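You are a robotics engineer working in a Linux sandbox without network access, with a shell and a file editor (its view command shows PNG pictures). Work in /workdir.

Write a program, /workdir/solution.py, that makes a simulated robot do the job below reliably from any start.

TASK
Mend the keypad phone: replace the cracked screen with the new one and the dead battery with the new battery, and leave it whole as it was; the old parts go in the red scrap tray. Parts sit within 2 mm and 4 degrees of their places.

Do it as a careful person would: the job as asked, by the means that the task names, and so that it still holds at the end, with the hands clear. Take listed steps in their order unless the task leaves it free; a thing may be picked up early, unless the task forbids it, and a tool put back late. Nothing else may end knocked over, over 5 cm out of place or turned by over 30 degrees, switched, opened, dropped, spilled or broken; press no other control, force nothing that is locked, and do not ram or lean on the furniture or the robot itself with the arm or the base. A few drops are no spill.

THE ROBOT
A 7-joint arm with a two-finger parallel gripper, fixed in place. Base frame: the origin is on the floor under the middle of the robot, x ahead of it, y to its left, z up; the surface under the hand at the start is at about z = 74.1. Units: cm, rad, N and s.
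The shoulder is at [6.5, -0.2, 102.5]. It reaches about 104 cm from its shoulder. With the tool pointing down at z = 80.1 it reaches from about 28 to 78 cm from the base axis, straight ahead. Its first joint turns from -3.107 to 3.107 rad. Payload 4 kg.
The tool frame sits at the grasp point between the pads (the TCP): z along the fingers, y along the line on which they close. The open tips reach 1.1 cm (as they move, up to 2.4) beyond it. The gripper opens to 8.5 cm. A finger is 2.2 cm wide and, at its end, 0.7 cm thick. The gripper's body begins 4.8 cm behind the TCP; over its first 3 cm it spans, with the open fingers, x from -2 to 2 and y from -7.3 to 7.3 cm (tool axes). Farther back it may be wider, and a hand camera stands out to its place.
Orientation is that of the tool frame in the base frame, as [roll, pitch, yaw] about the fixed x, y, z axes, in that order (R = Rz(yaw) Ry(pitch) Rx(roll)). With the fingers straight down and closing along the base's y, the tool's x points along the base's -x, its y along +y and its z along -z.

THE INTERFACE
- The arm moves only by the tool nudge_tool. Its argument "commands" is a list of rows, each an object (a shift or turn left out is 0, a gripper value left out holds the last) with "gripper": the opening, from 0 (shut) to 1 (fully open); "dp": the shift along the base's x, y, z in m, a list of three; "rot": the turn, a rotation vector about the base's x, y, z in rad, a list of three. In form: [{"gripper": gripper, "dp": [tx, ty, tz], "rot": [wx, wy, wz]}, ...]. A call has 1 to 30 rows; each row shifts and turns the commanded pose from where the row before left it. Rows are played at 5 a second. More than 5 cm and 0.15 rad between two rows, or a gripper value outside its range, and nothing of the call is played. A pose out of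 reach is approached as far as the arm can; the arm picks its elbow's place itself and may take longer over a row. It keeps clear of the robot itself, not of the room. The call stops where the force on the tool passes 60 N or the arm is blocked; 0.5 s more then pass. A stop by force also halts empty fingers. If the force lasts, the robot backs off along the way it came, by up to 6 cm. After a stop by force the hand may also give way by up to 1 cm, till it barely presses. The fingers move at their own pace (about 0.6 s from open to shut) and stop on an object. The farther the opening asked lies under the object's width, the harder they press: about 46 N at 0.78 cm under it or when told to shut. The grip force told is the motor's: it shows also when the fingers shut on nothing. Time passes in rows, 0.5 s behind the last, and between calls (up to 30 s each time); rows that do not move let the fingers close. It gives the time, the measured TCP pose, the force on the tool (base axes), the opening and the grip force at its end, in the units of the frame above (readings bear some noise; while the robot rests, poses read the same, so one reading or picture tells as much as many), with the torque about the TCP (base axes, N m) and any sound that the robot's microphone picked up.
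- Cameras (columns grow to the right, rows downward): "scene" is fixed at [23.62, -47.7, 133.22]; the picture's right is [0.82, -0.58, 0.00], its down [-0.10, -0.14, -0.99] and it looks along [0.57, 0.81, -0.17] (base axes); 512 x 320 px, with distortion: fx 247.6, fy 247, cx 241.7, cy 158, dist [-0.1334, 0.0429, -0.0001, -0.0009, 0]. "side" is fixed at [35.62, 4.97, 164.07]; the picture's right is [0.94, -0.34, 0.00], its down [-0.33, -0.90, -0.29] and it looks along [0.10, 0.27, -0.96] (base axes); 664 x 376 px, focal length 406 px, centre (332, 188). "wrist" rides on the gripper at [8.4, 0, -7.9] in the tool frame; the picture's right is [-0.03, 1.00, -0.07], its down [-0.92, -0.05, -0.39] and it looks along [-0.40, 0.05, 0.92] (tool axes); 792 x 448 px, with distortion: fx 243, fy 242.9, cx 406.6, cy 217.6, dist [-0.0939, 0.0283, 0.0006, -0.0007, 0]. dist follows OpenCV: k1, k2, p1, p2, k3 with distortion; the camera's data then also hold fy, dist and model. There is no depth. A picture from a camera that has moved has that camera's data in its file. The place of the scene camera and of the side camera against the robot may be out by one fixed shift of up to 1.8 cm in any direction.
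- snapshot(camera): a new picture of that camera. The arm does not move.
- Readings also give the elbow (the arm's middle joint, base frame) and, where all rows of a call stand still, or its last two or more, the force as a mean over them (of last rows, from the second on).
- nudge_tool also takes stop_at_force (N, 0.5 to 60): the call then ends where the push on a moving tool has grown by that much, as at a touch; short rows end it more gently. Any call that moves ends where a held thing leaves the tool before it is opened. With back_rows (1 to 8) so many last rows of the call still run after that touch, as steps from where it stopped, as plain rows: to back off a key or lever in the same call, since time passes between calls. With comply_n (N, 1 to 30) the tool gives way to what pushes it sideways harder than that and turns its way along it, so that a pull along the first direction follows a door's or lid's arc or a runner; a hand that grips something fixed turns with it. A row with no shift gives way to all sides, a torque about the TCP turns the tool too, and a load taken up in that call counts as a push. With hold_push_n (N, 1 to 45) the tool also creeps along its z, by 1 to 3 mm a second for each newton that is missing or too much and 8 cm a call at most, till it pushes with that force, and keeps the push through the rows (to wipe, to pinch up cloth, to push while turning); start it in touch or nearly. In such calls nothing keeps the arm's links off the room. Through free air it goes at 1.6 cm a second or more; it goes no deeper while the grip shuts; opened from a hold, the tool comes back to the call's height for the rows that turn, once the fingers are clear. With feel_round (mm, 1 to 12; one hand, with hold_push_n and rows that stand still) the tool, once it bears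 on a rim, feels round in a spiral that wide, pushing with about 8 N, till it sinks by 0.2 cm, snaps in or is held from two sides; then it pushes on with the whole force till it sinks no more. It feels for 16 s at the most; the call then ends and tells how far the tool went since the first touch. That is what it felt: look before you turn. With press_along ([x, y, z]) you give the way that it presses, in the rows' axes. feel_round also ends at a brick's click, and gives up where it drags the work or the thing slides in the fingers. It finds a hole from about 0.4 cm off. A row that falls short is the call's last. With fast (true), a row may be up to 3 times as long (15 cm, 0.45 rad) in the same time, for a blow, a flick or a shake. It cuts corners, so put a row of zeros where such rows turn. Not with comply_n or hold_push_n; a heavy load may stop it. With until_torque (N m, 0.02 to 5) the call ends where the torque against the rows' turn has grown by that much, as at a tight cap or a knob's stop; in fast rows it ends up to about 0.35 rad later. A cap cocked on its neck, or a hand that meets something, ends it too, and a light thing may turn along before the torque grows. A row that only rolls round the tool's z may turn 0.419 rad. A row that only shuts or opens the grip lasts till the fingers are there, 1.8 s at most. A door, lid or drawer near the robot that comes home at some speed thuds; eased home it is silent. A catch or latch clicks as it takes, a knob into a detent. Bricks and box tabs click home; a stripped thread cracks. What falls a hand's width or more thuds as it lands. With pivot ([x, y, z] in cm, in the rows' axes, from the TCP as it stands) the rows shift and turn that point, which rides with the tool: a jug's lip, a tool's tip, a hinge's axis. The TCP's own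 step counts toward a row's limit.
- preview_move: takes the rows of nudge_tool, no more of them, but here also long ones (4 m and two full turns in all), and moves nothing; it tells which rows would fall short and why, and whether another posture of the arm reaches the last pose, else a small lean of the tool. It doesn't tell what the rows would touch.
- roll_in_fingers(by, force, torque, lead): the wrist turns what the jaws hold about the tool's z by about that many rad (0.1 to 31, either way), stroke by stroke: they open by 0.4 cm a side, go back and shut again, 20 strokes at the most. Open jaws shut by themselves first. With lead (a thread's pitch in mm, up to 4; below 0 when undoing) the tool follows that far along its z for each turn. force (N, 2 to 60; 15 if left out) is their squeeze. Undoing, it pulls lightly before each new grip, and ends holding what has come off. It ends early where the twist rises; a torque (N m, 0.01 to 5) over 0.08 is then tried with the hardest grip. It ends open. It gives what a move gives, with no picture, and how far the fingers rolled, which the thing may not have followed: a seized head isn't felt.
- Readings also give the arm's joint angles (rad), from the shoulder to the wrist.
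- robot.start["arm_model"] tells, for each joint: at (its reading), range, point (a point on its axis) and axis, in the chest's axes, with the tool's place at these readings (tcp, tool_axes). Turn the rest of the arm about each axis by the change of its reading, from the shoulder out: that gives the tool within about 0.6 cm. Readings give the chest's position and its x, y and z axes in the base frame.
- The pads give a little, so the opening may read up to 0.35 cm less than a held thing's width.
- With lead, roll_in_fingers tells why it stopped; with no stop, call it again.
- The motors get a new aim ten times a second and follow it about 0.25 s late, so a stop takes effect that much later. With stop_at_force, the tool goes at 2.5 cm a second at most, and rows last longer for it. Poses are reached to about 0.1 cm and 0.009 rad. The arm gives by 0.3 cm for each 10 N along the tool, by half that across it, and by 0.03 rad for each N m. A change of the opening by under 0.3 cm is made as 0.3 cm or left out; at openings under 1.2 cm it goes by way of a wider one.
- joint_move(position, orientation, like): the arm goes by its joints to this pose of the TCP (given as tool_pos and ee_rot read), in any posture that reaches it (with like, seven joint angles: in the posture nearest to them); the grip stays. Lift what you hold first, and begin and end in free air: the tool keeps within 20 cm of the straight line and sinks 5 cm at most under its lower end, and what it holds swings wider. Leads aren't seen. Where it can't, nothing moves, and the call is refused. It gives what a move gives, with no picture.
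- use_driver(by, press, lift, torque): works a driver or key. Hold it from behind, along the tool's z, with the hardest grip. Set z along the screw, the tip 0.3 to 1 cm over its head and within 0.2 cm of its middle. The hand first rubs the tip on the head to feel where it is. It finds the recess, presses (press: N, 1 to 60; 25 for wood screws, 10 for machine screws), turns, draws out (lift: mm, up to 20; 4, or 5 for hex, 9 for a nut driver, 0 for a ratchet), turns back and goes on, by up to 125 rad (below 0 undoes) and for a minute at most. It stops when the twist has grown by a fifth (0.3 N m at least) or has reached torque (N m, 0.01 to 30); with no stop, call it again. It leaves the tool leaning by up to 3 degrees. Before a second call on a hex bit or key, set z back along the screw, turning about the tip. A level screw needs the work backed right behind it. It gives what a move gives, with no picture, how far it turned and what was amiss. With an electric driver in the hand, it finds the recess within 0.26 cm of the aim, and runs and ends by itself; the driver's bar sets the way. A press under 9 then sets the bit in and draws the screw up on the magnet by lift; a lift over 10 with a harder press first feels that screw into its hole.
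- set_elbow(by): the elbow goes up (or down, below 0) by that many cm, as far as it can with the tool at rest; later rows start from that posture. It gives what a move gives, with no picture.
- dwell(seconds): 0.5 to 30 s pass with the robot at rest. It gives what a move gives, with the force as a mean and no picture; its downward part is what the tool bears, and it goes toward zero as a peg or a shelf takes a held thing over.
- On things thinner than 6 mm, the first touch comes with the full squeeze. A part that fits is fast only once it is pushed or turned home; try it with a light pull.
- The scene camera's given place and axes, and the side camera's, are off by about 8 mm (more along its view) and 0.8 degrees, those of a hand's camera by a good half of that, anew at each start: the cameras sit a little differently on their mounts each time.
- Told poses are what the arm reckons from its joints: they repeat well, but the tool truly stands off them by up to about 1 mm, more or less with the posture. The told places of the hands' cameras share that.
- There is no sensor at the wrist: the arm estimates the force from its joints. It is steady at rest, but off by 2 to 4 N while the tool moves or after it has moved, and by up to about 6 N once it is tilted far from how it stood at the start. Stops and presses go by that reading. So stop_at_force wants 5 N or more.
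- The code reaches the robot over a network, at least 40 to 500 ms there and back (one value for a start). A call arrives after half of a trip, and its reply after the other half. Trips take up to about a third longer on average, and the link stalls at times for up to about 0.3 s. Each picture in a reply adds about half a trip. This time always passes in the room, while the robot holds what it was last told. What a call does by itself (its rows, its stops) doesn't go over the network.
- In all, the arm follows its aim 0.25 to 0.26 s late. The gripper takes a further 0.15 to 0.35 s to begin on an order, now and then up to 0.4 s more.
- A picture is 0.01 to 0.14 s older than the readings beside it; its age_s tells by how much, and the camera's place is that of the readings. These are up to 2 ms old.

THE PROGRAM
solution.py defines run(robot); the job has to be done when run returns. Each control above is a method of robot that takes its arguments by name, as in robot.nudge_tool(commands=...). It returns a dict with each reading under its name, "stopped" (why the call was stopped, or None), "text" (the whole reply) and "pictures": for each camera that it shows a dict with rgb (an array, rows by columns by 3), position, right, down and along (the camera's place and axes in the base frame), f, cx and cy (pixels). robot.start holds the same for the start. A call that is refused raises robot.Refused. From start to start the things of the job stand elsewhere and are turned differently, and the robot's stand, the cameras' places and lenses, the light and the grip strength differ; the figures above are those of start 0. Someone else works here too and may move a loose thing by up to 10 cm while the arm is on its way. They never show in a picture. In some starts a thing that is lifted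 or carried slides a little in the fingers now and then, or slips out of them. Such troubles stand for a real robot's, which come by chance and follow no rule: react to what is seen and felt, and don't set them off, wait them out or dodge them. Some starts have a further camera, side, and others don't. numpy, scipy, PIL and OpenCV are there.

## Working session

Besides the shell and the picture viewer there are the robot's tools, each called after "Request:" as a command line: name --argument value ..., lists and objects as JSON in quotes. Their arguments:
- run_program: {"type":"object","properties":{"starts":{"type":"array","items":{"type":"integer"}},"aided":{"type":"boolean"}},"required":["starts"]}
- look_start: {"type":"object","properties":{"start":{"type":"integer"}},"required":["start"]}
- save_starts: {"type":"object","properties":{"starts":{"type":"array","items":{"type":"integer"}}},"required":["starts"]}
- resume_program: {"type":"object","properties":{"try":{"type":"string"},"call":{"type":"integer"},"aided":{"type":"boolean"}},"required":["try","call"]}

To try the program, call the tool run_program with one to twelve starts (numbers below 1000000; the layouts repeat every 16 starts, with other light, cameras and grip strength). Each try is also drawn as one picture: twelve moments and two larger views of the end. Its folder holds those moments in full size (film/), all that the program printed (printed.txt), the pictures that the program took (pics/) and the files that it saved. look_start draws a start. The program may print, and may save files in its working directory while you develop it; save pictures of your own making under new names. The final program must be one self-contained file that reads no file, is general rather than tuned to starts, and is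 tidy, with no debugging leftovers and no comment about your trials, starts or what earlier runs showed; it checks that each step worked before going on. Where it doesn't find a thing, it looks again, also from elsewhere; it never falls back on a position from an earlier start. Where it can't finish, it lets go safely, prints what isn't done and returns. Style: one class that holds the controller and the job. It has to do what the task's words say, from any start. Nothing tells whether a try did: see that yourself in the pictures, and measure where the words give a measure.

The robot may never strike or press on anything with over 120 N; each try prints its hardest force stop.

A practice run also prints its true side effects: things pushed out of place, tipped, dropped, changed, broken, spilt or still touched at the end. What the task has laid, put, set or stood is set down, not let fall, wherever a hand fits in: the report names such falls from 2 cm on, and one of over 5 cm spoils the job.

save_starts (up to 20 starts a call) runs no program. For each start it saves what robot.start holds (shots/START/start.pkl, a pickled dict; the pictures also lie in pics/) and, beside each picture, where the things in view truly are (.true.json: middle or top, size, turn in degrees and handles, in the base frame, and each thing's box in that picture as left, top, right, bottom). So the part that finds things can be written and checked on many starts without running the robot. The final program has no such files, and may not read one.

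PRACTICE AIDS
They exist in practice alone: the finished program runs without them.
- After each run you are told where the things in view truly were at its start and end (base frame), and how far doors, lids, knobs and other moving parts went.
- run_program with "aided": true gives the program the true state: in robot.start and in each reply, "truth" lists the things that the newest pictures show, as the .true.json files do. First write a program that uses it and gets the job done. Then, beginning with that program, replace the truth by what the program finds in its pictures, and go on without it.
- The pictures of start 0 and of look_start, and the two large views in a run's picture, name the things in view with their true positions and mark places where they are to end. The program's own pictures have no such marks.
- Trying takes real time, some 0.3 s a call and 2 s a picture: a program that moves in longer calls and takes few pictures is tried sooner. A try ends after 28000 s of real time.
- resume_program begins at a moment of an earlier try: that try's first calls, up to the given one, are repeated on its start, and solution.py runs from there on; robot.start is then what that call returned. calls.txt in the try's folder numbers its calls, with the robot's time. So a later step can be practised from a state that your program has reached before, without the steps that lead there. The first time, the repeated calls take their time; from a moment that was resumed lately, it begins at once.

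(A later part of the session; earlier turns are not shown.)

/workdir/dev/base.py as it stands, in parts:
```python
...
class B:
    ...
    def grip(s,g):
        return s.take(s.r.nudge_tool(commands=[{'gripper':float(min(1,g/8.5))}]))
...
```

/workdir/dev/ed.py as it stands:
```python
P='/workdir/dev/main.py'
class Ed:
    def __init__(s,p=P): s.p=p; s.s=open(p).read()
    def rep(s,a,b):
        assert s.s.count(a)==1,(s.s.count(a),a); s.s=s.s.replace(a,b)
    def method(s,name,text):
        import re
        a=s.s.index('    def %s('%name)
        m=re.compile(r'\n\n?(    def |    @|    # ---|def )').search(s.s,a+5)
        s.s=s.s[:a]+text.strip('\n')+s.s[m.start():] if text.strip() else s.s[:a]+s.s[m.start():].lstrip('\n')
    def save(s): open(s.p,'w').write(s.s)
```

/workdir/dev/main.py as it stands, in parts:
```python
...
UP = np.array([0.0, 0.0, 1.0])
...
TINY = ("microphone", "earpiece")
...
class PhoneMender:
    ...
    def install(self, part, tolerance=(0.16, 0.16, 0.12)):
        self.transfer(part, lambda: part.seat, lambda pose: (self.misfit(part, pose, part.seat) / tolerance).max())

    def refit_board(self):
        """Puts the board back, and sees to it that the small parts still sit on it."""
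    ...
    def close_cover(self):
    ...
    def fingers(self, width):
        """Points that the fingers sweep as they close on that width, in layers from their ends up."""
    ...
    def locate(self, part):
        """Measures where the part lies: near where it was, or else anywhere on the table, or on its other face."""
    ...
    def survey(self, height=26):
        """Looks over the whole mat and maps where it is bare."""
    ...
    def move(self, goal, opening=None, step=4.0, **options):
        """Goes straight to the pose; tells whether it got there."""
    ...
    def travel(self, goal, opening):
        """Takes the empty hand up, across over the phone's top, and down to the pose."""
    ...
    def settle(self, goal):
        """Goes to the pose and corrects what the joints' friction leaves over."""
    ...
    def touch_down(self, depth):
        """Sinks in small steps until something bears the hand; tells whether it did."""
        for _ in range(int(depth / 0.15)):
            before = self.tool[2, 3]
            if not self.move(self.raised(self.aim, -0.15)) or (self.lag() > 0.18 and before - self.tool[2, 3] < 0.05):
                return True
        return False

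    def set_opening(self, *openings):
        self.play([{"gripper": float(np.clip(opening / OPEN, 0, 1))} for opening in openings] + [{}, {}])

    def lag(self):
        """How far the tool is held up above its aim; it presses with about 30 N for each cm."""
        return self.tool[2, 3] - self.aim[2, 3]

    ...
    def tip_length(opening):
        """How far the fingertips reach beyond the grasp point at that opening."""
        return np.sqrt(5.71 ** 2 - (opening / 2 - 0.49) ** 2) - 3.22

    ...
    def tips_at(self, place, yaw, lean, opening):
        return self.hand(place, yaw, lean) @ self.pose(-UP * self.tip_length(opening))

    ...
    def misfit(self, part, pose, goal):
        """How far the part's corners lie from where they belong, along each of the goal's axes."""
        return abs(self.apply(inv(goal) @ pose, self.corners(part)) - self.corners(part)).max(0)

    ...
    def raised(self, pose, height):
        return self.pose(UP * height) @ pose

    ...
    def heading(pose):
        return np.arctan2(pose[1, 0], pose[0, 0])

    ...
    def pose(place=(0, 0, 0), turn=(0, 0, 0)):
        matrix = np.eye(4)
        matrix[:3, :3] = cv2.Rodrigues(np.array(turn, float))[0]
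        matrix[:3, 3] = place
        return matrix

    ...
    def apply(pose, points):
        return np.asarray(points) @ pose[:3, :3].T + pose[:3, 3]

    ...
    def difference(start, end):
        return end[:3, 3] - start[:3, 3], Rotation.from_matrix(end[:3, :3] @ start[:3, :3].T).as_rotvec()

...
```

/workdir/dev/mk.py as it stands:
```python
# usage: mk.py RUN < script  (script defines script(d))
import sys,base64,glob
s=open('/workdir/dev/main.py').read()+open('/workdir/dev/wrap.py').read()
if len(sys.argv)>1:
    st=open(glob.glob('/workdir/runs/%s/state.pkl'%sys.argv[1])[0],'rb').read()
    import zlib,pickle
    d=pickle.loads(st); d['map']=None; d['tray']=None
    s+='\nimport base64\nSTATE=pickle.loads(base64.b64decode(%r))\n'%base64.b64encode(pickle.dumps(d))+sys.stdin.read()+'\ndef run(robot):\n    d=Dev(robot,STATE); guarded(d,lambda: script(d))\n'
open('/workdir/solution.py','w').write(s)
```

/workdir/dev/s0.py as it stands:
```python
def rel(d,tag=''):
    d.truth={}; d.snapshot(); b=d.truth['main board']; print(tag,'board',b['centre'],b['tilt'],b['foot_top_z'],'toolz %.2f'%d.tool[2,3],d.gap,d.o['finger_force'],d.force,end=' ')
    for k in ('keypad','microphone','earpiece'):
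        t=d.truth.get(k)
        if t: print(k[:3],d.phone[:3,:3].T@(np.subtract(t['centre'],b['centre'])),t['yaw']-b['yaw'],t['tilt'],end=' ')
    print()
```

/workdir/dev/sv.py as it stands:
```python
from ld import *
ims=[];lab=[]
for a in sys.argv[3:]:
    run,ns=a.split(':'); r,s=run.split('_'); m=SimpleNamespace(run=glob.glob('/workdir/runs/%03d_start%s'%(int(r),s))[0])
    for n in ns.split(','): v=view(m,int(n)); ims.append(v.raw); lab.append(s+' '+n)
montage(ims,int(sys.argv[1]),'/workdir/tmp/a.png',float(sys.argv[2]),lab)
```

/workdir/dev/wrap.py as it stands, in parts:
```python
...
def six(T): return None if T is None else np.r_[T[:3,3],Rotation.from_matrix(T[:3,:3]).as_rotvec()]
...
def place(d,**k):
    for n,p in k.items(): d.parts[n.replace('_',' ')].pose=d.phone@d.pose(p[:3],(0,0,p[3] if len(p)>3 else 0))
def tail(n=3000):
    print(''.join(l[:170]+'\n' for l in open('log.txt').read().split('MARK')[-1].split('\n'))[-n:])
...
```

Request:
resume_program --try "040_start54" --call 405 --aided true

```text
start 54: the program ran to its end; ended at 1073 s after 482 calls; force stops 0; side effects: none; picture: runs/043_start54/film.png
truly, at the start (base frame, cm): new battery middle [57.6, 13.3, 75.3], turned -86.0 degrees; new screen middle [56.9, 21.3, 76.1], turned -86.0 degrees; keypad middle [45.9, 41.3, 79.7], turned -48.0 degrees; front cover middle [47.9, 43.1, 79.2], turned -48.0 degrees; cracked screen middle [49.5, 44.6, 79.5], turned -48.0 degrees; scrap tray top [32.5, 51.7, 75.3], turned -25.0 degrees
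truly, at the end (base frame, cm): new battery middle [47.3, 42.6, 78.7], turned -48.0 degrees; new screen middle [56.9, 21.3, 76.1], turned -86.0 degrees; main board middle [47.9, 43.1, 79.3], turned -48.0 degrees; keypad middle [45.9, 41.4, 79.7], turned -48.0 degrees; earpiece middle [66.1, 38.4, 75.1], turned 92.0 degrees; microphone middle [43.7, 37.5, 78.5], turned -68.0 degrees; front cover middle [53.2, 31.2, 75.8], turned -60.0 degrees; cracked screen middle [35.1, 50.6, 75.5], turned -25.0 degrees; dead battery middle [29.8, 53.0, 75.7], turned -25.0 degrees; scrap tray top [32.4, 51.7, 75.3], turned -25.0 degrees; red scrap tray middle [32.4, 51.7, 76.2], turned -25.0 degrees; parts rest middle [42.5, 63.9, 75.4], turned -48.0 degrees; spares rest middle [59.2, 18.9, 75.4], turned -34.0 degrees; leaflet middle [71.8, 57.5, 88.0], turned -35.0 degrees
0.06  0.   -0.   -0.  ] [-1.8, 0.7, 5.7]
 294  790 insert keypad
 308  803 inspect keypad True views [58, 59, 60] first 0.92 best 0.92 seat [ 0.004 -0.022  0.027  0.     0.     0.006] h 4.43 moved [-0.03 -0.01  0.09] true [-0.07 -0.02 
 308  803 inspect microphone True views [58, 59, 60] first 0.28 best 0.89 seat [-0.098 -0.47   0.162  0.     0.    -0.09 ] h 4.57 moved [-0.1  -0.47  0.16] true [-0.11  0
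 308  803 grasp microphone [ 0.   0.  -0.8] cost 2.7 [-0.8   0.    2.59  0.   -0.    0.  ]
 321  821 stopped in row 4: the held thing left the tool; the commanded pose is now the measured one [-0.7, 3.6, -0.1] [-6.33 -0.41  3.75] [1.255, 0.892, 0.833, 1.51, -0.
 321  821 pick microphone False view 61 gap-w -0.55 ff 0.1 lag 0.00 [-0.7, 3.6, -0.1]
 321  821 EVENT pick failed microphone
 335  834 inspect microphone False views [62, 63, 64] first 0.00 best 0.54
 335  834 EVENT miss microphone
 347  851 inspect microphone False views [62, 63, 64] first 0.35 best 0.52
 347  851 EVENT miss microphone
 356  879 inspect microphone False views [69, 70, 71] first 0.22 best 0.58
 356  879 EVENT miss microphone
 365  891 inspect microphone False views [72, 73, 74] first 0.26 best 0.52
 365  891 EVENT miss microphone
 386  928 inspect microphone False views [79, 80, 81] first 0.22 best 0.42
 386  928 EVENT miss microphone
 395  939 inspect microphone False views [82, 83, 84] first 0.12 best 0.55
 395  939 EVENT miss microphone
 404  951 inspect microphone False views [85, 86, 87] first 0.00 best 0.59
 404  951 EVENT miss microphone
 413  964 inspect microphone False views [88, 89, 90] first 0.00 best 0.00
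 425  979 inspect microphone False views [88, 89, 90] first 0.00 best 0.00
 434 1006 inspect microphone False views [95, 96, 97] first 0.00 best 0.00
 443 1016 inspect microphone False views [98, 99, 100] first 0.00 best 0.00
 464 1050 inspect microphone False views [105, 106, 107] first 0.00 best 0.00
 473 1060 inspect microphone False views [108, 109, 110] first 0.00 best 0.26
 473 1060 EVENT miss microphone
 482 1073 inspect microphone False views [111, 112, 113] first 0.00 best 0.00


File "solution.py", line 507, in locate
    raise RuntimeError(f"the {part.name} is not to be found")
RuntimeError: the microphone is not to be found

cpu 160 picks 8 gone dead battery|carry failed keypad|carry failed keypad|miss keypad|pick failed microphone|miss microphone|miss microphone|miss microphone|miss microphone|miss microphone|miss microphone|miss microphone|miss microphone
```

```bash
cd /workdir/dev && head -52 ../runs/043_start54/log.txt | cut -c1-200; python sv.py 2 0.8 43_54:60,61,62,64
```

```text
  22  469 inspect dead battery True views [4, 5, 6] first 0.13 best 0.88 out [ 0.824  8.039 -3.417  0.     0.    -0.03 ] h 0.00 moved [ 0.82  1.04 -4.62] true [-0.09 -0.04 -0.29] 6
  40  490 grasp dead battery [ 1.57 -0.2  -1.  ] cost 10.3 [ 0.   -0.99  2.36 -0.16  0.16  1.57]
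  44  495 pick dead battery False view 13 gap-w 0.78 ff 0.0 lag -0.08 [-1.0, 2.0, 0.8]
  44  495 EVENT gone dead battery
  56  506 inspect dead battery True views [14, 15, 16] first 0.93 best 0.93 out [ 0.84   8.018 -3.173 -0.101 -0.024 -0.026] h 0.24 moved [ 0.02 -0.02  0.24] true [-0.1  -0.02 -0.05] 6
  62  511 grasp dead battery [ 1.57  0.4  -1.  ] cost 12.7 [ 0.01 -1.4   2.45  0.32 -0.31  1.55]
  74  525 pick dead battery True view 19 gap-w -0.02 ff 15.7 lag -0.04 [-2.2, 0.9, 3.2]
  74  525 carry dead battery to [-6.74 19.41 -3.02  0.    0.    0.4 ]
  83  537 set_down dead battery [ 0.08  0.08  0.08  0.   -0.01 -0.  ] [-4.0, 0.2, 8.6]
  97  551 inspect dead battery True views [20, 21, 22] first 0.93 best 0.93 out [-5.98  19.399 -3.032  0.     0.     0.4  ] h 0.39 moved [-0.12 -0.07 -0.1 ] true [-0.06 -0.08 -0.11] 0
 121  588 inspect new battery True views [28, 29, 30] first 0.93 best 0.93 out [-11.973 -28.559  -3.417   0.      0.     -0.659] h 0.00 moved [-0.07 -0.12 -0.41] true [-0.12  0.04 -0.09] 0
 121  588 grasp new battery [0 0 0] cost 4.4 [ 0.    0.    2.46  0.   -0.   -0.  ]
 134  602 pick new battery True view 31 gap-w -0.02 ff 16.4 lag -0.05 [-2.0, 1.7, 1.7]
 134  602 carry new battery to [-0.8  0.   0.   0.   0.  -0. ]
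 139  611 held new battery view 32 first 0.92 [-0.06  0.01  0.    0.   -0.   -0.  ] best 0.92 [-0.06  0.01  0.    0.   -0.   -0.  ]
 141  614   peck [ 0.04  0.01 -0.02 -0.   -0.   -0.  ] [-0.8, 0.2, 4.2]
 141  614 insert new battery
 155  626 inspect new battery True views [33, 34, 35] first 0.92 best 0.92 seat [ 0.037  0.018  0.003  0.     0.    -0.002] h 3.42 moved [-0.01  0.01  0.02] true [-0.09 -0.01 -0.07] 0
 164  633 inspect board True views [36, 37, 38] first 0.78 best 0.78 out [  1.823 -13.283  -2.491   0.      0.     -0.207] h 1.76 moved [0.02 0.02 0.04] true [-0.05 -0.04 -0.15] 0
 164  633 grasp board [0 0 0] cost 6.9 [ 1.88 -0.    1.48  0.    0.   -0.  ]
 177  647 pick board True view 39 gap-w -0.04 ff 72.4 lag 0.02 [-0.4, 2.9, 2.3]
 177  647 carry board to [ 0.    0.    0.83  0.    0.   -0.  ]
 182  653 held board view 40 first 0.63 [-0.09  0.01  0.   -0.    0.01 -0.  ] best 0.63 [-0.09  0.01  0.   -0.    0.01 -0.  ]
 189  660   peck [ 0.02 -0.    0.05  0.01 -0.   -0.01] [-2.7, -1.0, 7.1]
 189  660 insert board
 203  674 inspect board True views [41, 42, 43] first 0.77 best 0.77 seat [0.015 0.02  0.009 0.    0.    0.003] h 4.26 moved [-0.01  0.02 -0.04] true [-0.12  0.01 -0.15] 0
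 203  674 inspect keypad True views [41, 42, 43] first 0.08 best 0.82 seat [ 0.91  -0.843  0.132 -0.015 -0.057 -0.149] h 4.54 moved [ 0.91 -0.84  0.13] true [-0.06 -0.02 -0.33] 3
 203  674 grasp keypad [0 0 0] cost 3.9 [-0.   -0.    2.37  0.    0.   -0.  ]
 216  693 pick keypad True view 44 gap-w -0.09 ff 10.9 lag 0.16 [-2.8, 0.3, 6.6]
 216  693 carry keypad to [-2.65  0.01  0.99  0.    0.    0.  ]
 217  695 EVENT carry failed keypad
 231  707 inspect keypad True views [45, 46, 47] first 0.89 best 0.89 seat [ 0.757 -0.815  0.112  0.     0.    -0.14 ] h 4.52 moved [-0.27 -0.02 -1.44] true [-0.08  0.   -0.35] 3
 231  707 grasp keypad [0 0 0] cost 3.9 [-0.    0.    2.37  0.    0.   -0.  ]
 244  720 pick keypad True view 48 gap-w -0.09 ff 8.5 lag 0.11 [-1.2, 1.7, 4.2]
 244  720 carry keypad to [-2.65  0.01  0.99  0.    0.    0.  ]
 245  722 EVENT carry failed keypad
 259  734 inspect keypad False views [49, 50, 51] first 0.21 best 0.21
 259  734 EVENT miss keypad
 271  751 inspect keypad True views [49, 50, 51] first 0.88 best 0.88 seat [ 0.937 -0.873  0.13   0.     0.    -0.157] h 4.54 moved [ 0.13 -0.16  0.11] true [-0.11 -0.02 -0.33] 3
 271  751 grasp keypad [0 0 0] cost 3.9 [ 0.    0.    2.37  0.   -0.   -0.  ]
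 283  779 pick keypad True view 56 gap-w -0.17 ff 2.3 lag -0.02 [-1.7, 1.9, 2.4]
 283  779 carry keypad to [-2.65  0.01  0.99  0.    0.    0.  ]
 287  783 held keypad view 57 first 0.37 [-0.02  0.09 -0.   -0.    0.01 -0.  ] best 0.57 [-0.45  0.09  0.1  -0.    0.02 -0.  ]
 294  790   peck [ 0.02 -0.02 -0.06  0.   -0.   -0.  ] [-1.8, 0.7, 5.7]
 294  790 insert keypad
 308  803 inspect keypad True views [58, 59, 60] first 0.92 best 0.92 seat [ 0.004 -0.022  0.027  0.     0.     0.006] h 4.43 moved [-0.03 -0.01  0.09] true [-0.07 -0.02 -0.24] 0
 308  803 inspect microphone True views [58, 59, 60] first 0.28 best 0.89 seat [-0.098 -0.47   0.162  0.     0.    -0.09 ] h 4.57 moved [-0.1  -0.47  0.16] true [-0.11  0.11 -0.09] 21
 308  803 grasp microphone [ 0.   0.  -0.8] cost 2.7 [-0.8   0.    2.59  0.   -0.    0.  ]
 321  821 stopped in row 4: the held thing left the tool; the commanded pose is now the measured one [-0.7, 3.6, -0.1] [-6.33 -0.41  3.75] [1.255, 0.892, 0.833, 1.51, -0.721, 1.061, 0.394] 0.64
 321  821 pick microphone False view 61 gap-w -0.55 ff 0.1 lag 0.00 [-0.7, 3.6, -0.1]
 321  821 EVENT pick failed microphone
 335  834 inspect microphone False views [62, 63, 64] first 0.00 best 0.54
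```

View /workdir/tmp/a.png

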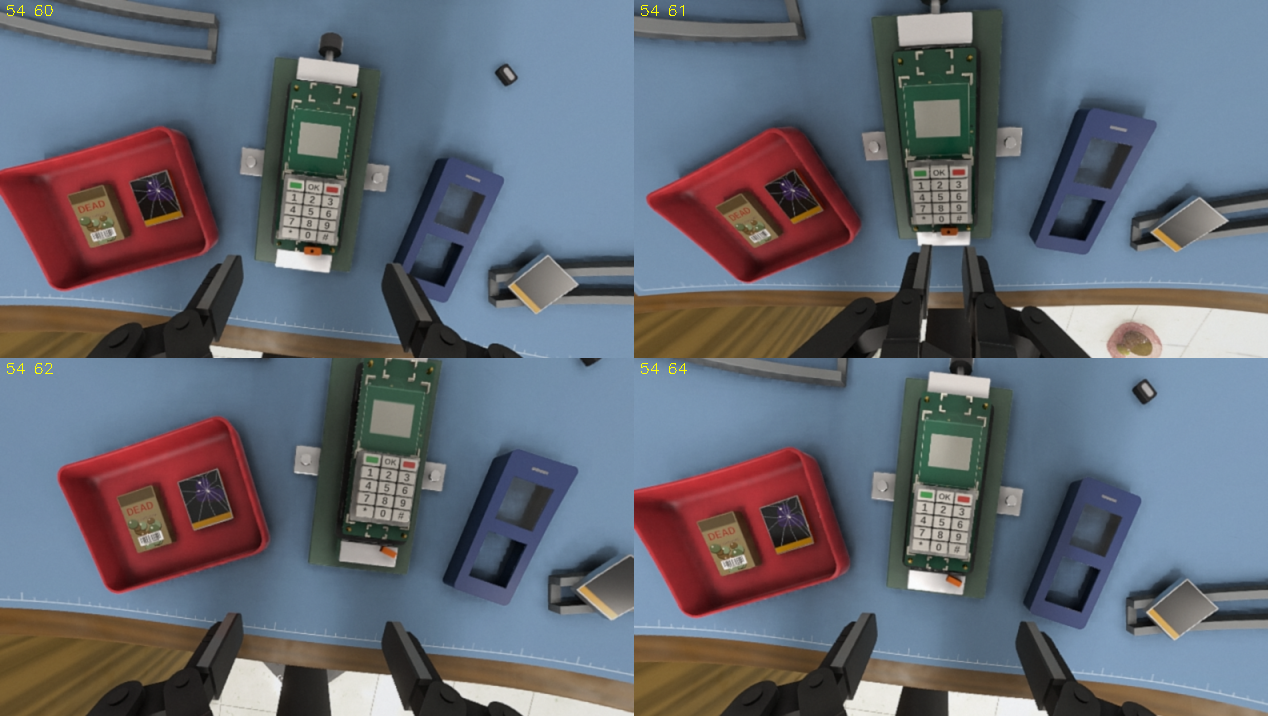

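```bash
cd /workdir/dev && python - <<'E'
from ed import Ed
e=Ed()
e.rep('''        if part.name in TINY and norm(shift) < 0.7 and norm(turn) > 0.13:
''','''        if part.name in TINY and norm(shift) < 0.7 and (norm(turn) > 0.13 or shift[2] < -0.1):
            # Askew or on the edge of its bracket, it would jump out of the fingers.
''')
e.save()
E
cat > s1.py <<'E'
def script(d):
    place(d,cover=(-4,-12,-3.42,-0.19))
    d.survey(); p=d.parts
    try:
        d.refit_board(); rel(d)
    finally: tail(4000)
E
cat s0.py s1.py | python mk.py 016_start54
```

```text
(no output)
```

Request:
resume_program --try "043_start54" --call 713 --aided true

```text
start 54: the program ran to its end; ended at 1018 s after 209 calls; force stops 0; side effects: none; picture: runs/044_start54/film.png
truly, at the start (base frame, cm): new battery middle [57.6, 13.3, 75.3], turned -86.0 degrees; new screen middle [56.9, 21.3, 76.1], turned -86.0 degrees; keypad middle [45.9, 41.3, 79.7], turned -48.0 degrees; front cover middle [47.9, 43.1, 79.2], turned -48.0 degrees; cracked screen middle [49.5, 44.6, 79.5], turned -48.0 degrees; scrap tray top [32.5, 51.7, 75.3], turned -25.0 degrees
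truly, at the end (base frame, cm): new battery middle [47.3, 42.6, 78.7], turned -48.0 degrees; new screen middle [56.9, 21.3, 76.1], turned -86.0 degrees; main board middle [47.9, 43.1, 79.3], turned -48.0 degrees; keypad middle [45.8, 41.4, 79.7], turned -48.0 degrees; earpiece middle [66.1, 38.4, 75.1], turned 92.0 degrees; microphone middle [43.9, 39.2, 79.6], turned -47.0 degrees; front cover middle [53.2, 31.2, 75.8], turned -60.0 degrees; cracked screen middle [35.1, 50.6, 75.5], turned -25.0 degrees; dead battery middle [29.8, 52.9, 75.7], turned -25.0 degrees; scrap tray top [32.4, 51.7, 75.3], turned -25.0 degrees; red scrap tray middle [32.4, 51.7, 76.2], turned -25.0 degrees; spares rest middle [59.2, 18.9, 75.4], turned -34.0 degrees; parts rest middle [42.5, 63.9, 75.4], turned -48.0 degrees; leaflet middle [71.8, 57.5, 88.0], turned -35.0 degrees
.006 -0.011  0.     0.    -0.004] h 4.24 moved [-0.04 -0.01 -0.01] true [-0.04 -0.04 -0.1
  21  829 inspect keypad True views [4, 5, 6] first 0.83 best 0.83 seat [-0.097  0.064  0.015  0.     0.    -0.007] h 4.42 moved [-0.1   0.06  0.02] true [-0.01 -0.02 -0.
  30  836 inspect microphone True views [7, 8, 9] first 0.33 best 0.89 seat [-0.131 -0.462  0.176  0.     0.     0.101] h 4.58 moved [-0.13 -0.46  0.18] true [-0.04  0.1 
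  30  836 EVENT drag microphone
  58  865 inspect microphone True views [10, 11, 12] first 0.43 best 0.95 seat [-0.078 -0.292  0.145  0.     0.    -0.028] h 4.55 moved [-0.04 -0.31  0.15] true [-0.12  0
  58  865 EVENT drag microphone
  86  893 inspect microphone True views [13, 14, 15] first 0.44 best 0.92 seat [-0.079 -0.282  0.1    0.     0.    -0.034] h 4.50 moved [-0.04 -0.3   0.1 ] true [-0.13  0
  86  893 grasp microphone [ 0.   0.  -0.8] cost 2.7 [-0.8   0.    2.59  0.    0.    0.  ]
  95  907 pick microphone False view 16 gap-w -0.27 ff 0.0 lag 0.20 [0.5, 2.1, 3.8]
  95  907 EVENT pick failed microphone
 109  919 inspect microphone True views [17, 18, 19] first 0.94 best 0.94 seat [-0.126 -0.219  0.134  0.     0.    -0.07 ] h 4.54 moved [-0.05  0.09  0.03] true [-0.1   0
 109  919 EVENT drag microphone
 137  944 inspect microphone True views [20, 21, 22] first 0.69 best 0.94 seat [-0.072 -0.195  0.138  0.     0.    -0.059] h 4.54 moved [-0.03 -0.21  0.14] true [-0.08  0
 137  944 EVENT drag microphone
 165  973 inspect microphone True views [23, 24, 25] first 0.54 best 0.94 seat [-0.061 -0.205  0.128  0.     0.    -0.024] h 4.53 moved [-0.02 -0.22  0.13] true [-0.06  0
 165  973 EVENT drag microphone
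 193 1001 inspect microphone True views [26, 27, 28] first 0.54 best 0.92 seat [-0.078 -0.187  0.096  0.     0.    -0.031] h 4.50 moved [-0.04 -0.2   0.1 ] true [-0.09  0
 193 1001 grasp microphone [ 0.   -0.35 -0.4 ] cost 9.0 [ 0.05 -0.    2.81  0.    0.35  0.  ]
 198 1009 pick microphone False view 29 gap-w 0.85 ff 0.0 lag 0.03 [-2.3, 0.8, 2.1]
 198 1009 EVENT gone microphone
 209 1018 inspect microphone True views [30, 31, 32] first 0.94 best 0.94 seat [-0.088 -0.198  0.128  0.     0.    -0.028] h 4.53 moved [-0.01 -0.01  0.03] true [-0.09  0


.py", line 170, in transfer
    raise RuntimeError(f"the {part.name} doesn't get to its place")
RuntimeError: the microphone doesn't get to its place

cpu 25 picks 2 drag microphone|drag microphone|pick failed microphone|drag microphone|drag microphone|drag microphone|gone microphone
```

```bash
cd /workdir/dev && cat > s1.py <<'E'
def script(d):
    place(d,cover=(-4,-12,-3.42,-0.19))
    d.survey(); p=d.parts['microphone']; d.locate(p); print(six(inv(p.seat)@p.pose))
    top = d.apply(p.pose, (-0.8, 0, p.size[2]))
    tool=d.tips_at(top+0.8*UP,d.heading(d.phone),0,0)
    d.travel(tool,0); d.settle(tool); d.touch_down(1.8)
    for k in range(7):
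        print('tip',six(inv(p.seat)@d.tool@d.pose(UP*d.tip_length(0)))[:3],'lag %.2f'%d.lag(),end=' '); rel(d)
        d.move(d.pose(0.25*d.phone[:3,1])@d.aim,step=0.1)
E
cat s0.py s1.py | python mk.py 016_start54
```

```text
(no output)
```

Request:
resume_program --try "043_start54" --call 713 --aided true

```text
start 54: the program ran to its end; ended at 865 s after 58 calls; force stops 0; side effects: the hand isn't clear of mend mic; picture: runs/045_start54/film.png
truly, at the start (base frame, cm): new battery middle [57.6, 13.3, 75.3], turned -86.0 degrees; new screen middle [56.9, 21.3, 76.1], turned -86.0 degrees; keypad middle [45.9, 41.3, 79.7], turned -48.0 degrees; front cover middle [47.9, 43.1, 79.2], turned -48.0 degrees; cracked screen middle [49.5, 44.6, 79.5], turned -48.0 degrees; scrap tray top [32.5, 51.7, 75.3], turned -25.0 degrees
truly, at the end (base frame, cm): new screen middle [56.9, 21.3, 76.1], turned -86.0 degrees; main board middle [47.9, 43.1, 79.3], turned -48.0 degrees; keypad middle [45.8, 41.3, 79.7], turned -48.0 degrees; earpiece middle [66.1, 38.4, 75.1], turned 92.0 degrees; microphone middle [44.0, 39.1, 79.6], turned -41.0 degrees; front cover middle [53.2, 31.2, 75.8], turned -60.0 degrees; cracked screen middle [35.1, 50.6, 75.5], turned -25.0 degrees; dead battery middle [29.8, 52.9, 75.7], turned -25.0 degrees; scrap tray top [32.4, 51.7, 75.3], turned -25.0 degrees; red scrap tray middle [32.4, 51.7, 76.2], turned -25.0 degrees; parts rest middle [42.5, 63.9, 75.4], turned -48.0 degrees; spares rest middle [59.2, 18.9, 75.4], turned -34.0 degrees; leaflet middle [71.8, 57.5, 88.0], turned -35.0 degrees
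[-0.13 -0.46  0.17  0.    0.    0.1 ]
tip [-0.96 -0.57  0.61] lag 0.22  board [47.9, 43.1, 79.3] 0 [79.1, 79.5] toolz 82.29 0.0 65.8 [-2.8, 1.4, 5.4] key [-2.76  0.07  0.4 ] 0.0 0 mic [-5.64 -0.42  0.4 ] 7.0 0 ear [ 10.34 -15.7   -4.2 ] 140.0 0 
tip [-0.89 -0.43  0.64] lag 0.25  board [47.9, 43.1, 79.3] 0 [79.1, 79.5] toolz 82.32 0.0 55.5 [-1.1, 0.8, 5.6] key [-2.7   0.15  0.4 ] 0.0 0 mic [-5.58 -0.35  0.3 ] 7.0 14 ear [ 10.34 -15.7   -4.2 ] 140.0 0 
tip [-0.9  -0.11  0.57] lag 0.18  board [47.9, 43.1, 79.3] 0 [79.1, 79.5] toolz 82.25 0.0 54.8 [-0.9, 0.6, 4.6] key [-2.7   0.15  0.4 ] 0.0 0 mic [-5.58 -0.35  0.3 ] 7.0 14 ear [ 10.34 -15.7   -4.2 ] 140.0 0 
tip [-0.91  0.15  0.52] lag 0.13  board [47.9, 43.1, 79.3] 0 [79.1, 79.5] toolz 82.19 0.0 54.9 [-0.1, -0.2, 5.9] key [-2.7   0.15  0.4 ] 0.0 0 mic [-5.58 -0.35  0.3 ] 7.0 14 ear [ 10.34 -15.7   -4.2 ] 140.0 0 
tip [-0.98  0.49  0.42] lag 0.03  board [47.9, 43.1, 79.3] 0 [79.1, 79.5] toolz 82.10 0.0 54.7 [-2.4, 0.6, 3.7] key [-2.76  0.07  0.4 ] 0.0 0 mic [-5.58 -0.35  0.3 ] 7.0 14 ear [ 10.34 -15.7   -4.2 ] 140.0 0 
tip [-1.01  0.68  0.41] lag 0.02  board [47.9, 43.1, 79.3] 0 [79.1, 79.5] toolz 82.12 0.0 54.6 [-1.4, 2.0, 3.2] key [-2.76  0.07  0.4 ] 0.0 0 mic [-5.58 -0.35  0.3 ] 7.0 14 ear [ 10.34 -15.7   -4.2 ] 140.0 0 
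tip [-0.96  0.93  0.43] lag 0.04  board [47.9, 43.1, 79.3] 0 [79.1, 79.5] toolz 82.11 0.0 55.0 [-2.5, 1.2, 4.0] key [-2.76  0.07  0.4 ] 0.0 0 mic [-5.58 -0.35  0.3 ] 7.0 14 ear [ 10.34 -15.7   -4.2 ] 140.0 0 
cpu 4 picks 0
```

```bash
cd /workdir/dev && python - <<'E'
from ed import Ed
e=Ed()
e.rep('''        if part.name in TINY and norm(shift) < 0.7 and (norm(turn) > 0.13 or shift[2] < -0.1):
            # Askew or on the edge of its bracket, it would jump out of the fingers.
            return self.drag(part, goal)
''','''        # A tiny part that lies on the edge of its bracket, or askew in it, would jump out of the fingers.
        if part.name in TINY and norm(shift) < 0.7:
            if abs(shift @ goal[:3, 1]) > 0.15:
                return self.centre(part)
            if norm(turn) > 0.13:
                return self.drag(part, goal)
''')
e.method('drag','''
    def centre(self, part):
        """Sweeps a tiny part sideways into its seat by closing the fingers loosely just over the brackets."""
        self.hover(part, part.seat, 0.33, part.size[1] + 1.7)
        self.set_opening(*part.size[1] + np.array((1.2, 0.8, 0.45, 0.1, 0.8)))
        self.move(self.raised(self.tool, 2))

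    def drag(self, part, goal):
        """Slides a part that the fingers can't get round to the goal, with their shut ends on its top."""
        self.hover(part, part.pose, part.size[2] + 0.8, 0)
        if self.touch_down(1.8):
            # The arm gives a little, so the hand goes farther than the part has to.
            more = 1 + 0.3 / self.misfit(part, part.pose, goal).max()
            shift, turn = self.difference(part.pose, goal)
            way = self.pose(part.pose[:3, 3] + more * shift * (1, 1, 0), more * turn * UP) @ self.pose(-part.pose[:3, 3])
            if self.move(way @ self.aim, step=0.1, stop_at_force=20):
                part.pose = goal
        self.move(self.raised(self.tool, 2))

    def hover(self, part, pose, height, opening):
        """Brings the fingertips to that height over a pose of the part, without passing its far end."""
        tips = self.apply(pose, (min(part.grip[0] * self.scale, part.size[0] / 2 - 1.1), 0, height))
        tools = [self.tips_at(tips + 1.1 * np.sin(lean) * UP, self.heading(self.phone), lean, opening)
                 for lean in (0, 0.1, 0.2, 0.4, 0.6)]
        tool, self.close_views = next(filter(self.reachable, tools), tools[-1]), []
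        self.travel(self.raised(tool, 0.5), opening)
        self.settle(tool)
''')
e.save()
E
cat > s1.py <<'E'
def script(d):
    place(d,cover=(-4,-12,-3.42,-0.19))
    d.survey(); p=d.parts
    try:
        d.refit_board(); rel(d)
    finally: tail(4000)
E
cat s0.py s1.py | python mk.py 016_start54
```

```text
(no output)
```

Request:
resume_program --try "043_start54" --call 713 --aided true

```text
start 54: the program ran to its end; ended at 953 s after 119 calls; force stops 0; side effects: none; picture: runs/046_start54/film.png
truly, at the start (base frame, cm): new battery middle [57.6, 13.3, 75.3], turned -86.0 degrees; new screen middle [56.9, 21.3, 76.1], turned -86.0 degrees; keypad middle [45.9, 41.3, 79.7], turned -48.0 degrees; front cover middle [47.9, 43.1, 79.2], turned -48.0 degrees; cracked screen middle [49.5, 44.6, 79.5], turned -48.0 degrees; scrap tray top [32.5, 51.7, 75.3], turned -25.0 degrees
truly, at the end (base frame, cm): new screen middle [56.9, 21.3, 76.1], turned -86.0 degrees; main board middle [47.8, 43.1, 79.3], turned -48.0 degrees; keypad middle [45.8, 41.3, 79.7], turned -48.0 degrees; earpiece middle [51.7, 46.6, 79.5], turned 132.0 degrees; microphone middle [43.8, 39.2, 79.6], turned -45.0 degrees; front cover middle [53.2, 31.2, 75.8], turned -60.0 degrees; cracked screen middle [35.1, 50.6, 75.5], turned -25.0 degrees; dead battery middle [29.8, 52.9, 75.7], turned -25.0 degrees; scrap tray top [32.4, 51.7, 75.3], turned -25.0 degrees; red scrap tray middle [32.4, 51.7, 76.2], turned -25.0 degrees; parts rest middle [42.5, 63.9, 75.4], turned -48.0 degrees; leaflet middle [71.8, 57.5, 88.0], turned -35.0 degrees; spares rest middle [59.2, 18.9, 75.4], turned -34.0 degrees
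 board [47.8, 43.1, 79.3] 0 [79.1, 79.5] toolz 83.15 8.52 0.0 [0.3, 1.9, 1.6] key [-2.69  0.01  0.4 ] 0.0 0 mic [-5.58 -0.21  0.3 ] 3.0 11 ear [ 5.24 -0.02  0.2 ] 180.0 0 
  21  831 inspect board True views [4, 5, 6] first 0.82 best 0.82 seat [-0.047  0.003 -0.001  0.     0.    -0.005] h 4.25 moved [-0.05  0.   -0.  ] true [-0.05 -0.04 -0.1
  21  831 inspect keypad True views [4, 5, 6] first 0.84 best 0.84 seat [-0.103  0.073  0.03   0.     0.    -0.008] h 4.43 moved [-0.1   0.07  0.03] true [-0.02 -0.02 -0.
  30  839 inspect microphone True views [7, 8, 9] first 0.35 best 0.89 seat [-0.125 -0.455  0.162  0.     0.     0.109] h 4.57 moved [-0.12 -0.46  0.16] true [-0.04  0.11
  52  866 inspect microphone True views [10, 11, 12] first 0.35 best 0.93 seat [-0.123 -0.076  0.112  0.     0.     0.014] h 4.52 moved [ 0.04  0.38 -0.05] true [-0.1  -0
  61  876 inspect earpiece False views [13, 14, 15] first 0.00 best 0.25
  61  876 EVENT miss earpiece
  82  915 inspect earpiece True views [20, 21, 22] first 0.95 best 0.95 out [  5.162 -15.679  -4.405   0.      0.     -0.695] h 0.00 moved [-0.18 -0.02 -0.4 ] true [-0.06
  82  915 grasp earpiece [0 0 0] cost 4.0 [0.   0.   2.57 0.   0.   0.  ]
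  91  926 pick earpiece True view 23 gap-w -0.02 ff 18.7 lag -0.01 [-0.6, 1.2, 3.7]
  91  926 carry earpiece to [ 5.22 -0.02  0.99  0.    0.   -0.  ]
  96  933 held earpiece view 24 first 0.83 [-0.08 -0.01  0.    0.    0.01 -0.  ] best 0.83 [-0.08 -0.01  0.    0.    0.01 -0.  ]
 103  940   peck [ 0.05  0.04  0.1  -0.   -0.    0.01] [-1.3, 1.8, 6.3]
 103  940 insert earpiece
 117  952 inspect earpiece True views [25, 26, 27] first 0.88 best 0.88 seat [-0.034 -0.03   0.     0.     0.    -0.01 ] h 4.41 moved [-0.03 -0.05 -0.1 ] true [-0.01 -0.0


cpu 26 picks 1 miss earpiece
```

```bash
cd /workdir/dev && python - <<'E'
from ed import Ed
e=Ed()
e.rep('''        self.hover(part, part.seat, 0.33, part.size[1] + 1.7)
        self.set_opening(*part.size[1] + np.array((1.2, 0.8, 0.45, 0.1, 0.8)))
''','''        beyond = self.pose((0, -0.14 * np.sign((inv(part.seat) @ part.pose)[1, 3]), 0))
        self.hover(part, part.seat @ beyond, 0.33, part.size[1] + 2)
        self.set_opening(*np.add(part.size[1], (1.2, 0.8, 0.45, 0.1, 0.8)))
''')
e.save()
E
cat > s1.py <<'E'
def script(d):
    place(d,cover=(-4,-12,-3.42,-0.19))
    d.survey(); p=d.parts
    try:
        d.refit_board(); rel(d); d.install(p['new screen']); d.close_cover()
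    finally: tail(4000)
E
cat s0.py s1.py | python mk.py 016_start54
```

```text
(no output)
```

Request:
resume_program --try "043_start54" --call 713 --aided true

```text
start 54: the program ran to its end; ended at 1100 s after 252 calls; force stops 0; side effects: none; picture: runs/047_start54/film.png
truly, at the start (base frame, cm): new battery middle [57.6, 13.3, 75.3], turned -86.0 degrees; new screen middle [56.9, 21.3, 76.1], turned -86.0 degrees; keypad middle [45.9, 41.3, 79.7], turned -48.0 degrees; front cover middle [47.9, 43.1, 79.2], turned -48.0 degrees; cracked screen middle [49.5, 44.6, 79.5], turned -48.0 degrees; scrap tray top [32.5, 51.7, 75.3], turned -25.0 degrees
truly, at the end (base frame, cm): new screen middle [49.5, 44.6, 79.5], turned -48.0 degrees; main board middle [47.8, 43.1, 79.3], turned -48.0 degrees; keypad middle [45.8, 41.3, 79.7], turned -48.0 degrees; front cover middle [47.9, 43.1, 79.2], turned -48.0 degrees; cracked screen middle [35.1, 50.6, 75.5], turned -25.0 degrees; dead battery middle [29.8, 52.9, 75.7], turned -25.0 degrees; scrap tray top [32.4, 51.7, 75.3], turned -25.0 degrees; red scrap tray middle [32.4, 51.7, 76.2], turned -25.0 degrees; parts rest middle [42.5, 63.9, 75.4], turned -48.0 degrees; leaflet middle [71.8, 57.5, 88.0], turned -35.0 degrees; spares rest middle [59.2, 18.9, 75.4], turned -34.0 degrees
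1]
  95  927 carry earpiece to [ 5.22 -0.02  0.99  0.    0.   -0.  ]
 100  934 held earpiece view 24 first 0.84 [-0.12  0.01  0.    0.    0.01 -0.  ] best 0.84 [-0.12  0.01  0.    0.    0.01 -0.  ]
 102  936 EVENT DROP@102
 102  936 stopped in row 1: the held thing left the tool; the commanded pose is now the measured one [-0.5, 2.8, 0.1] [ 5.24 -0.06  4.09] [1.101, 1.117, 0.862, 0.942, -0.
 102  936   peck [ 0.01 -0.04  0.55 -0.   -0.   -0.  ] [-0.5, 2.8, 0.1]
 102  936 insert earpiece
 115  947 inspect earpiece True views [25, 26, 27] first 0.86 best 0.86 seat [-0.049 -0.013  0.067  0.     0.    -0.006] h 4.47 moved [-0.02  0.05 -0.49] true [-0.04 -0.0
 138  984 inspect new screen True views [33, 34, 35] first 0.98 best 0.98 out [-10.071 -22.27   -3.412   0.      0.     -0.657] h 0.99 moved [-0.06  0.27  0.59] true [ 0.
 138  984 grasp new screen [0 0 0] cost 3.4 [ 0.   -0.    2.36  0.    0.    0.  ]
 151  998 pick new screen True view 36 gap-w -0.05 ff 17.7 lag -0.05 [0.6, 2.3, 1.4]
 151  998 carry new screen to [ 2.19 -0.01  0.99  0.    0.   -0.  ]
 156 1006 held new screen view 37 first 0.86 [ 0.06 -0.02 -0.    0.    0.    0.  ] best 0.86 [ 0.06 -0.02 -0.    0.    0.    0.  ]
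 160 1011   peck [-0.02 -0.03  0.01 -0.    0.    0.  ] [-3.6, 2.6, 4.1]
 160 1011 insert new screen
 174 1022 inspect new screen True views [38, 39, 40] first 0.95 best 0.95 seat [-0.003 -0.035  0.024  0.     0.    -0.   ] h 4.43 moved [0.06 0.   0.02] true [-0.04  0.06
 183 1029 inspect cover True views [41, 42, 43] first 0.86 best 0.86 out [ -4.036 -12.388  -3.536   0.      0.     -0.219] h 0.00 moved [ 0.04 -0.39  0.  ] true [-0.09 -0
 183 1029 grasp cover [0 0 0] cost 7.7 [ 0.   -0.    2.27  0.    0.    0.  ]
 196 1044 pick cover True view 44 gap-w -0.02 ff 71.8 lag -0.02 [-0.7, 0.2, 2.6]
 196 1044 carry cover to [ 0.    0.    0.12  0.    0.   -0.  ]
 201 1050 held cover view 45 first 0.90 [-0.02  0.01  0.   -0.    0.    0.  ] best 0.90 [-0.02  0.01  0.   -0.    0.    0.  ]
 206 1057   peck [-0.01  0.    0.16 -0.    0.    0.  ] [-2.7, 1.4, 6.6]
 213 1064   peck [ 0.04 -0.01  0.    0.    0.    0.  ] [-4.9, -1.2, 6.3]
 213 1064 insert cover
 213 1064 EVENT pecks cover 2
 227 1076 inspect cover True views [46, 47, 48] first 0.87 best 0.87 seat [ 0.026 -0.023 -0.021  0.     0.     0.004] h 3.51 moved [-0.01 -0.02 -0.03] true [-0.08 -0.01 -
 241 1089 touch_cover dz 0.080 [-1.4, 0.7, 7.8]
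 250 1097 heard snap [-7.9, -4.9, 32.3]


cpu 43 picks 3 miss earpiece|DROP@102|pecks cover 2
```

```bash
cd /workdir/dev; head -c 400 ../runs/047_start54/printed.txt; echo; grep microphone ../runs/047_start54/log.txt | cut -c1-200; rm -rf ../runs/04*/pics ../runs/03*/pics; cp main.py main_047.py; python mk.py
```

```text
 board [47.8, 43.1, 79.3] 0 [79.1, 79.5] toolz 83.14 8.48 0.1 [-1.5, 1.4, 2.1] key [-2.69  0.01  0.4 ] 0.0 0 mic [-5.52 -0.13  0.3 ] 4.0 11 ear [ 5.24 -0.02  0.2 ] 180.0 0 
  21  830 inspect board True views [4, 5, 6] first 0.81 best 0.81 seat [-0.041 -0.002  0.001  0.     0.    -0.004] h 4.25 moved [-0.04 -0.    0.  ] true [-0.04 -0.04 -0.1
  21  830 inspect keypad True views [4, 5, 6] first 0.85
  30  838 inspect microphone True views [7, 8, 9] first 0.31 best 0.89 seat [-0.12  -0.453  0.16   0.     0.     0.113] h 4.56 moved [-0.12 -0.45  0.16] true [-0.04  0.11 -0.09] 21
  52  862 inspect microphone True views [10, 11, 12] first 0.35 best 0.94 seat [-0.12  -0.061  0.131  0.     0.     0.05 ] h 4.54 moved [ 0.04  0.39 -0.03] true [-0.1   0.   -0.02] 11
```

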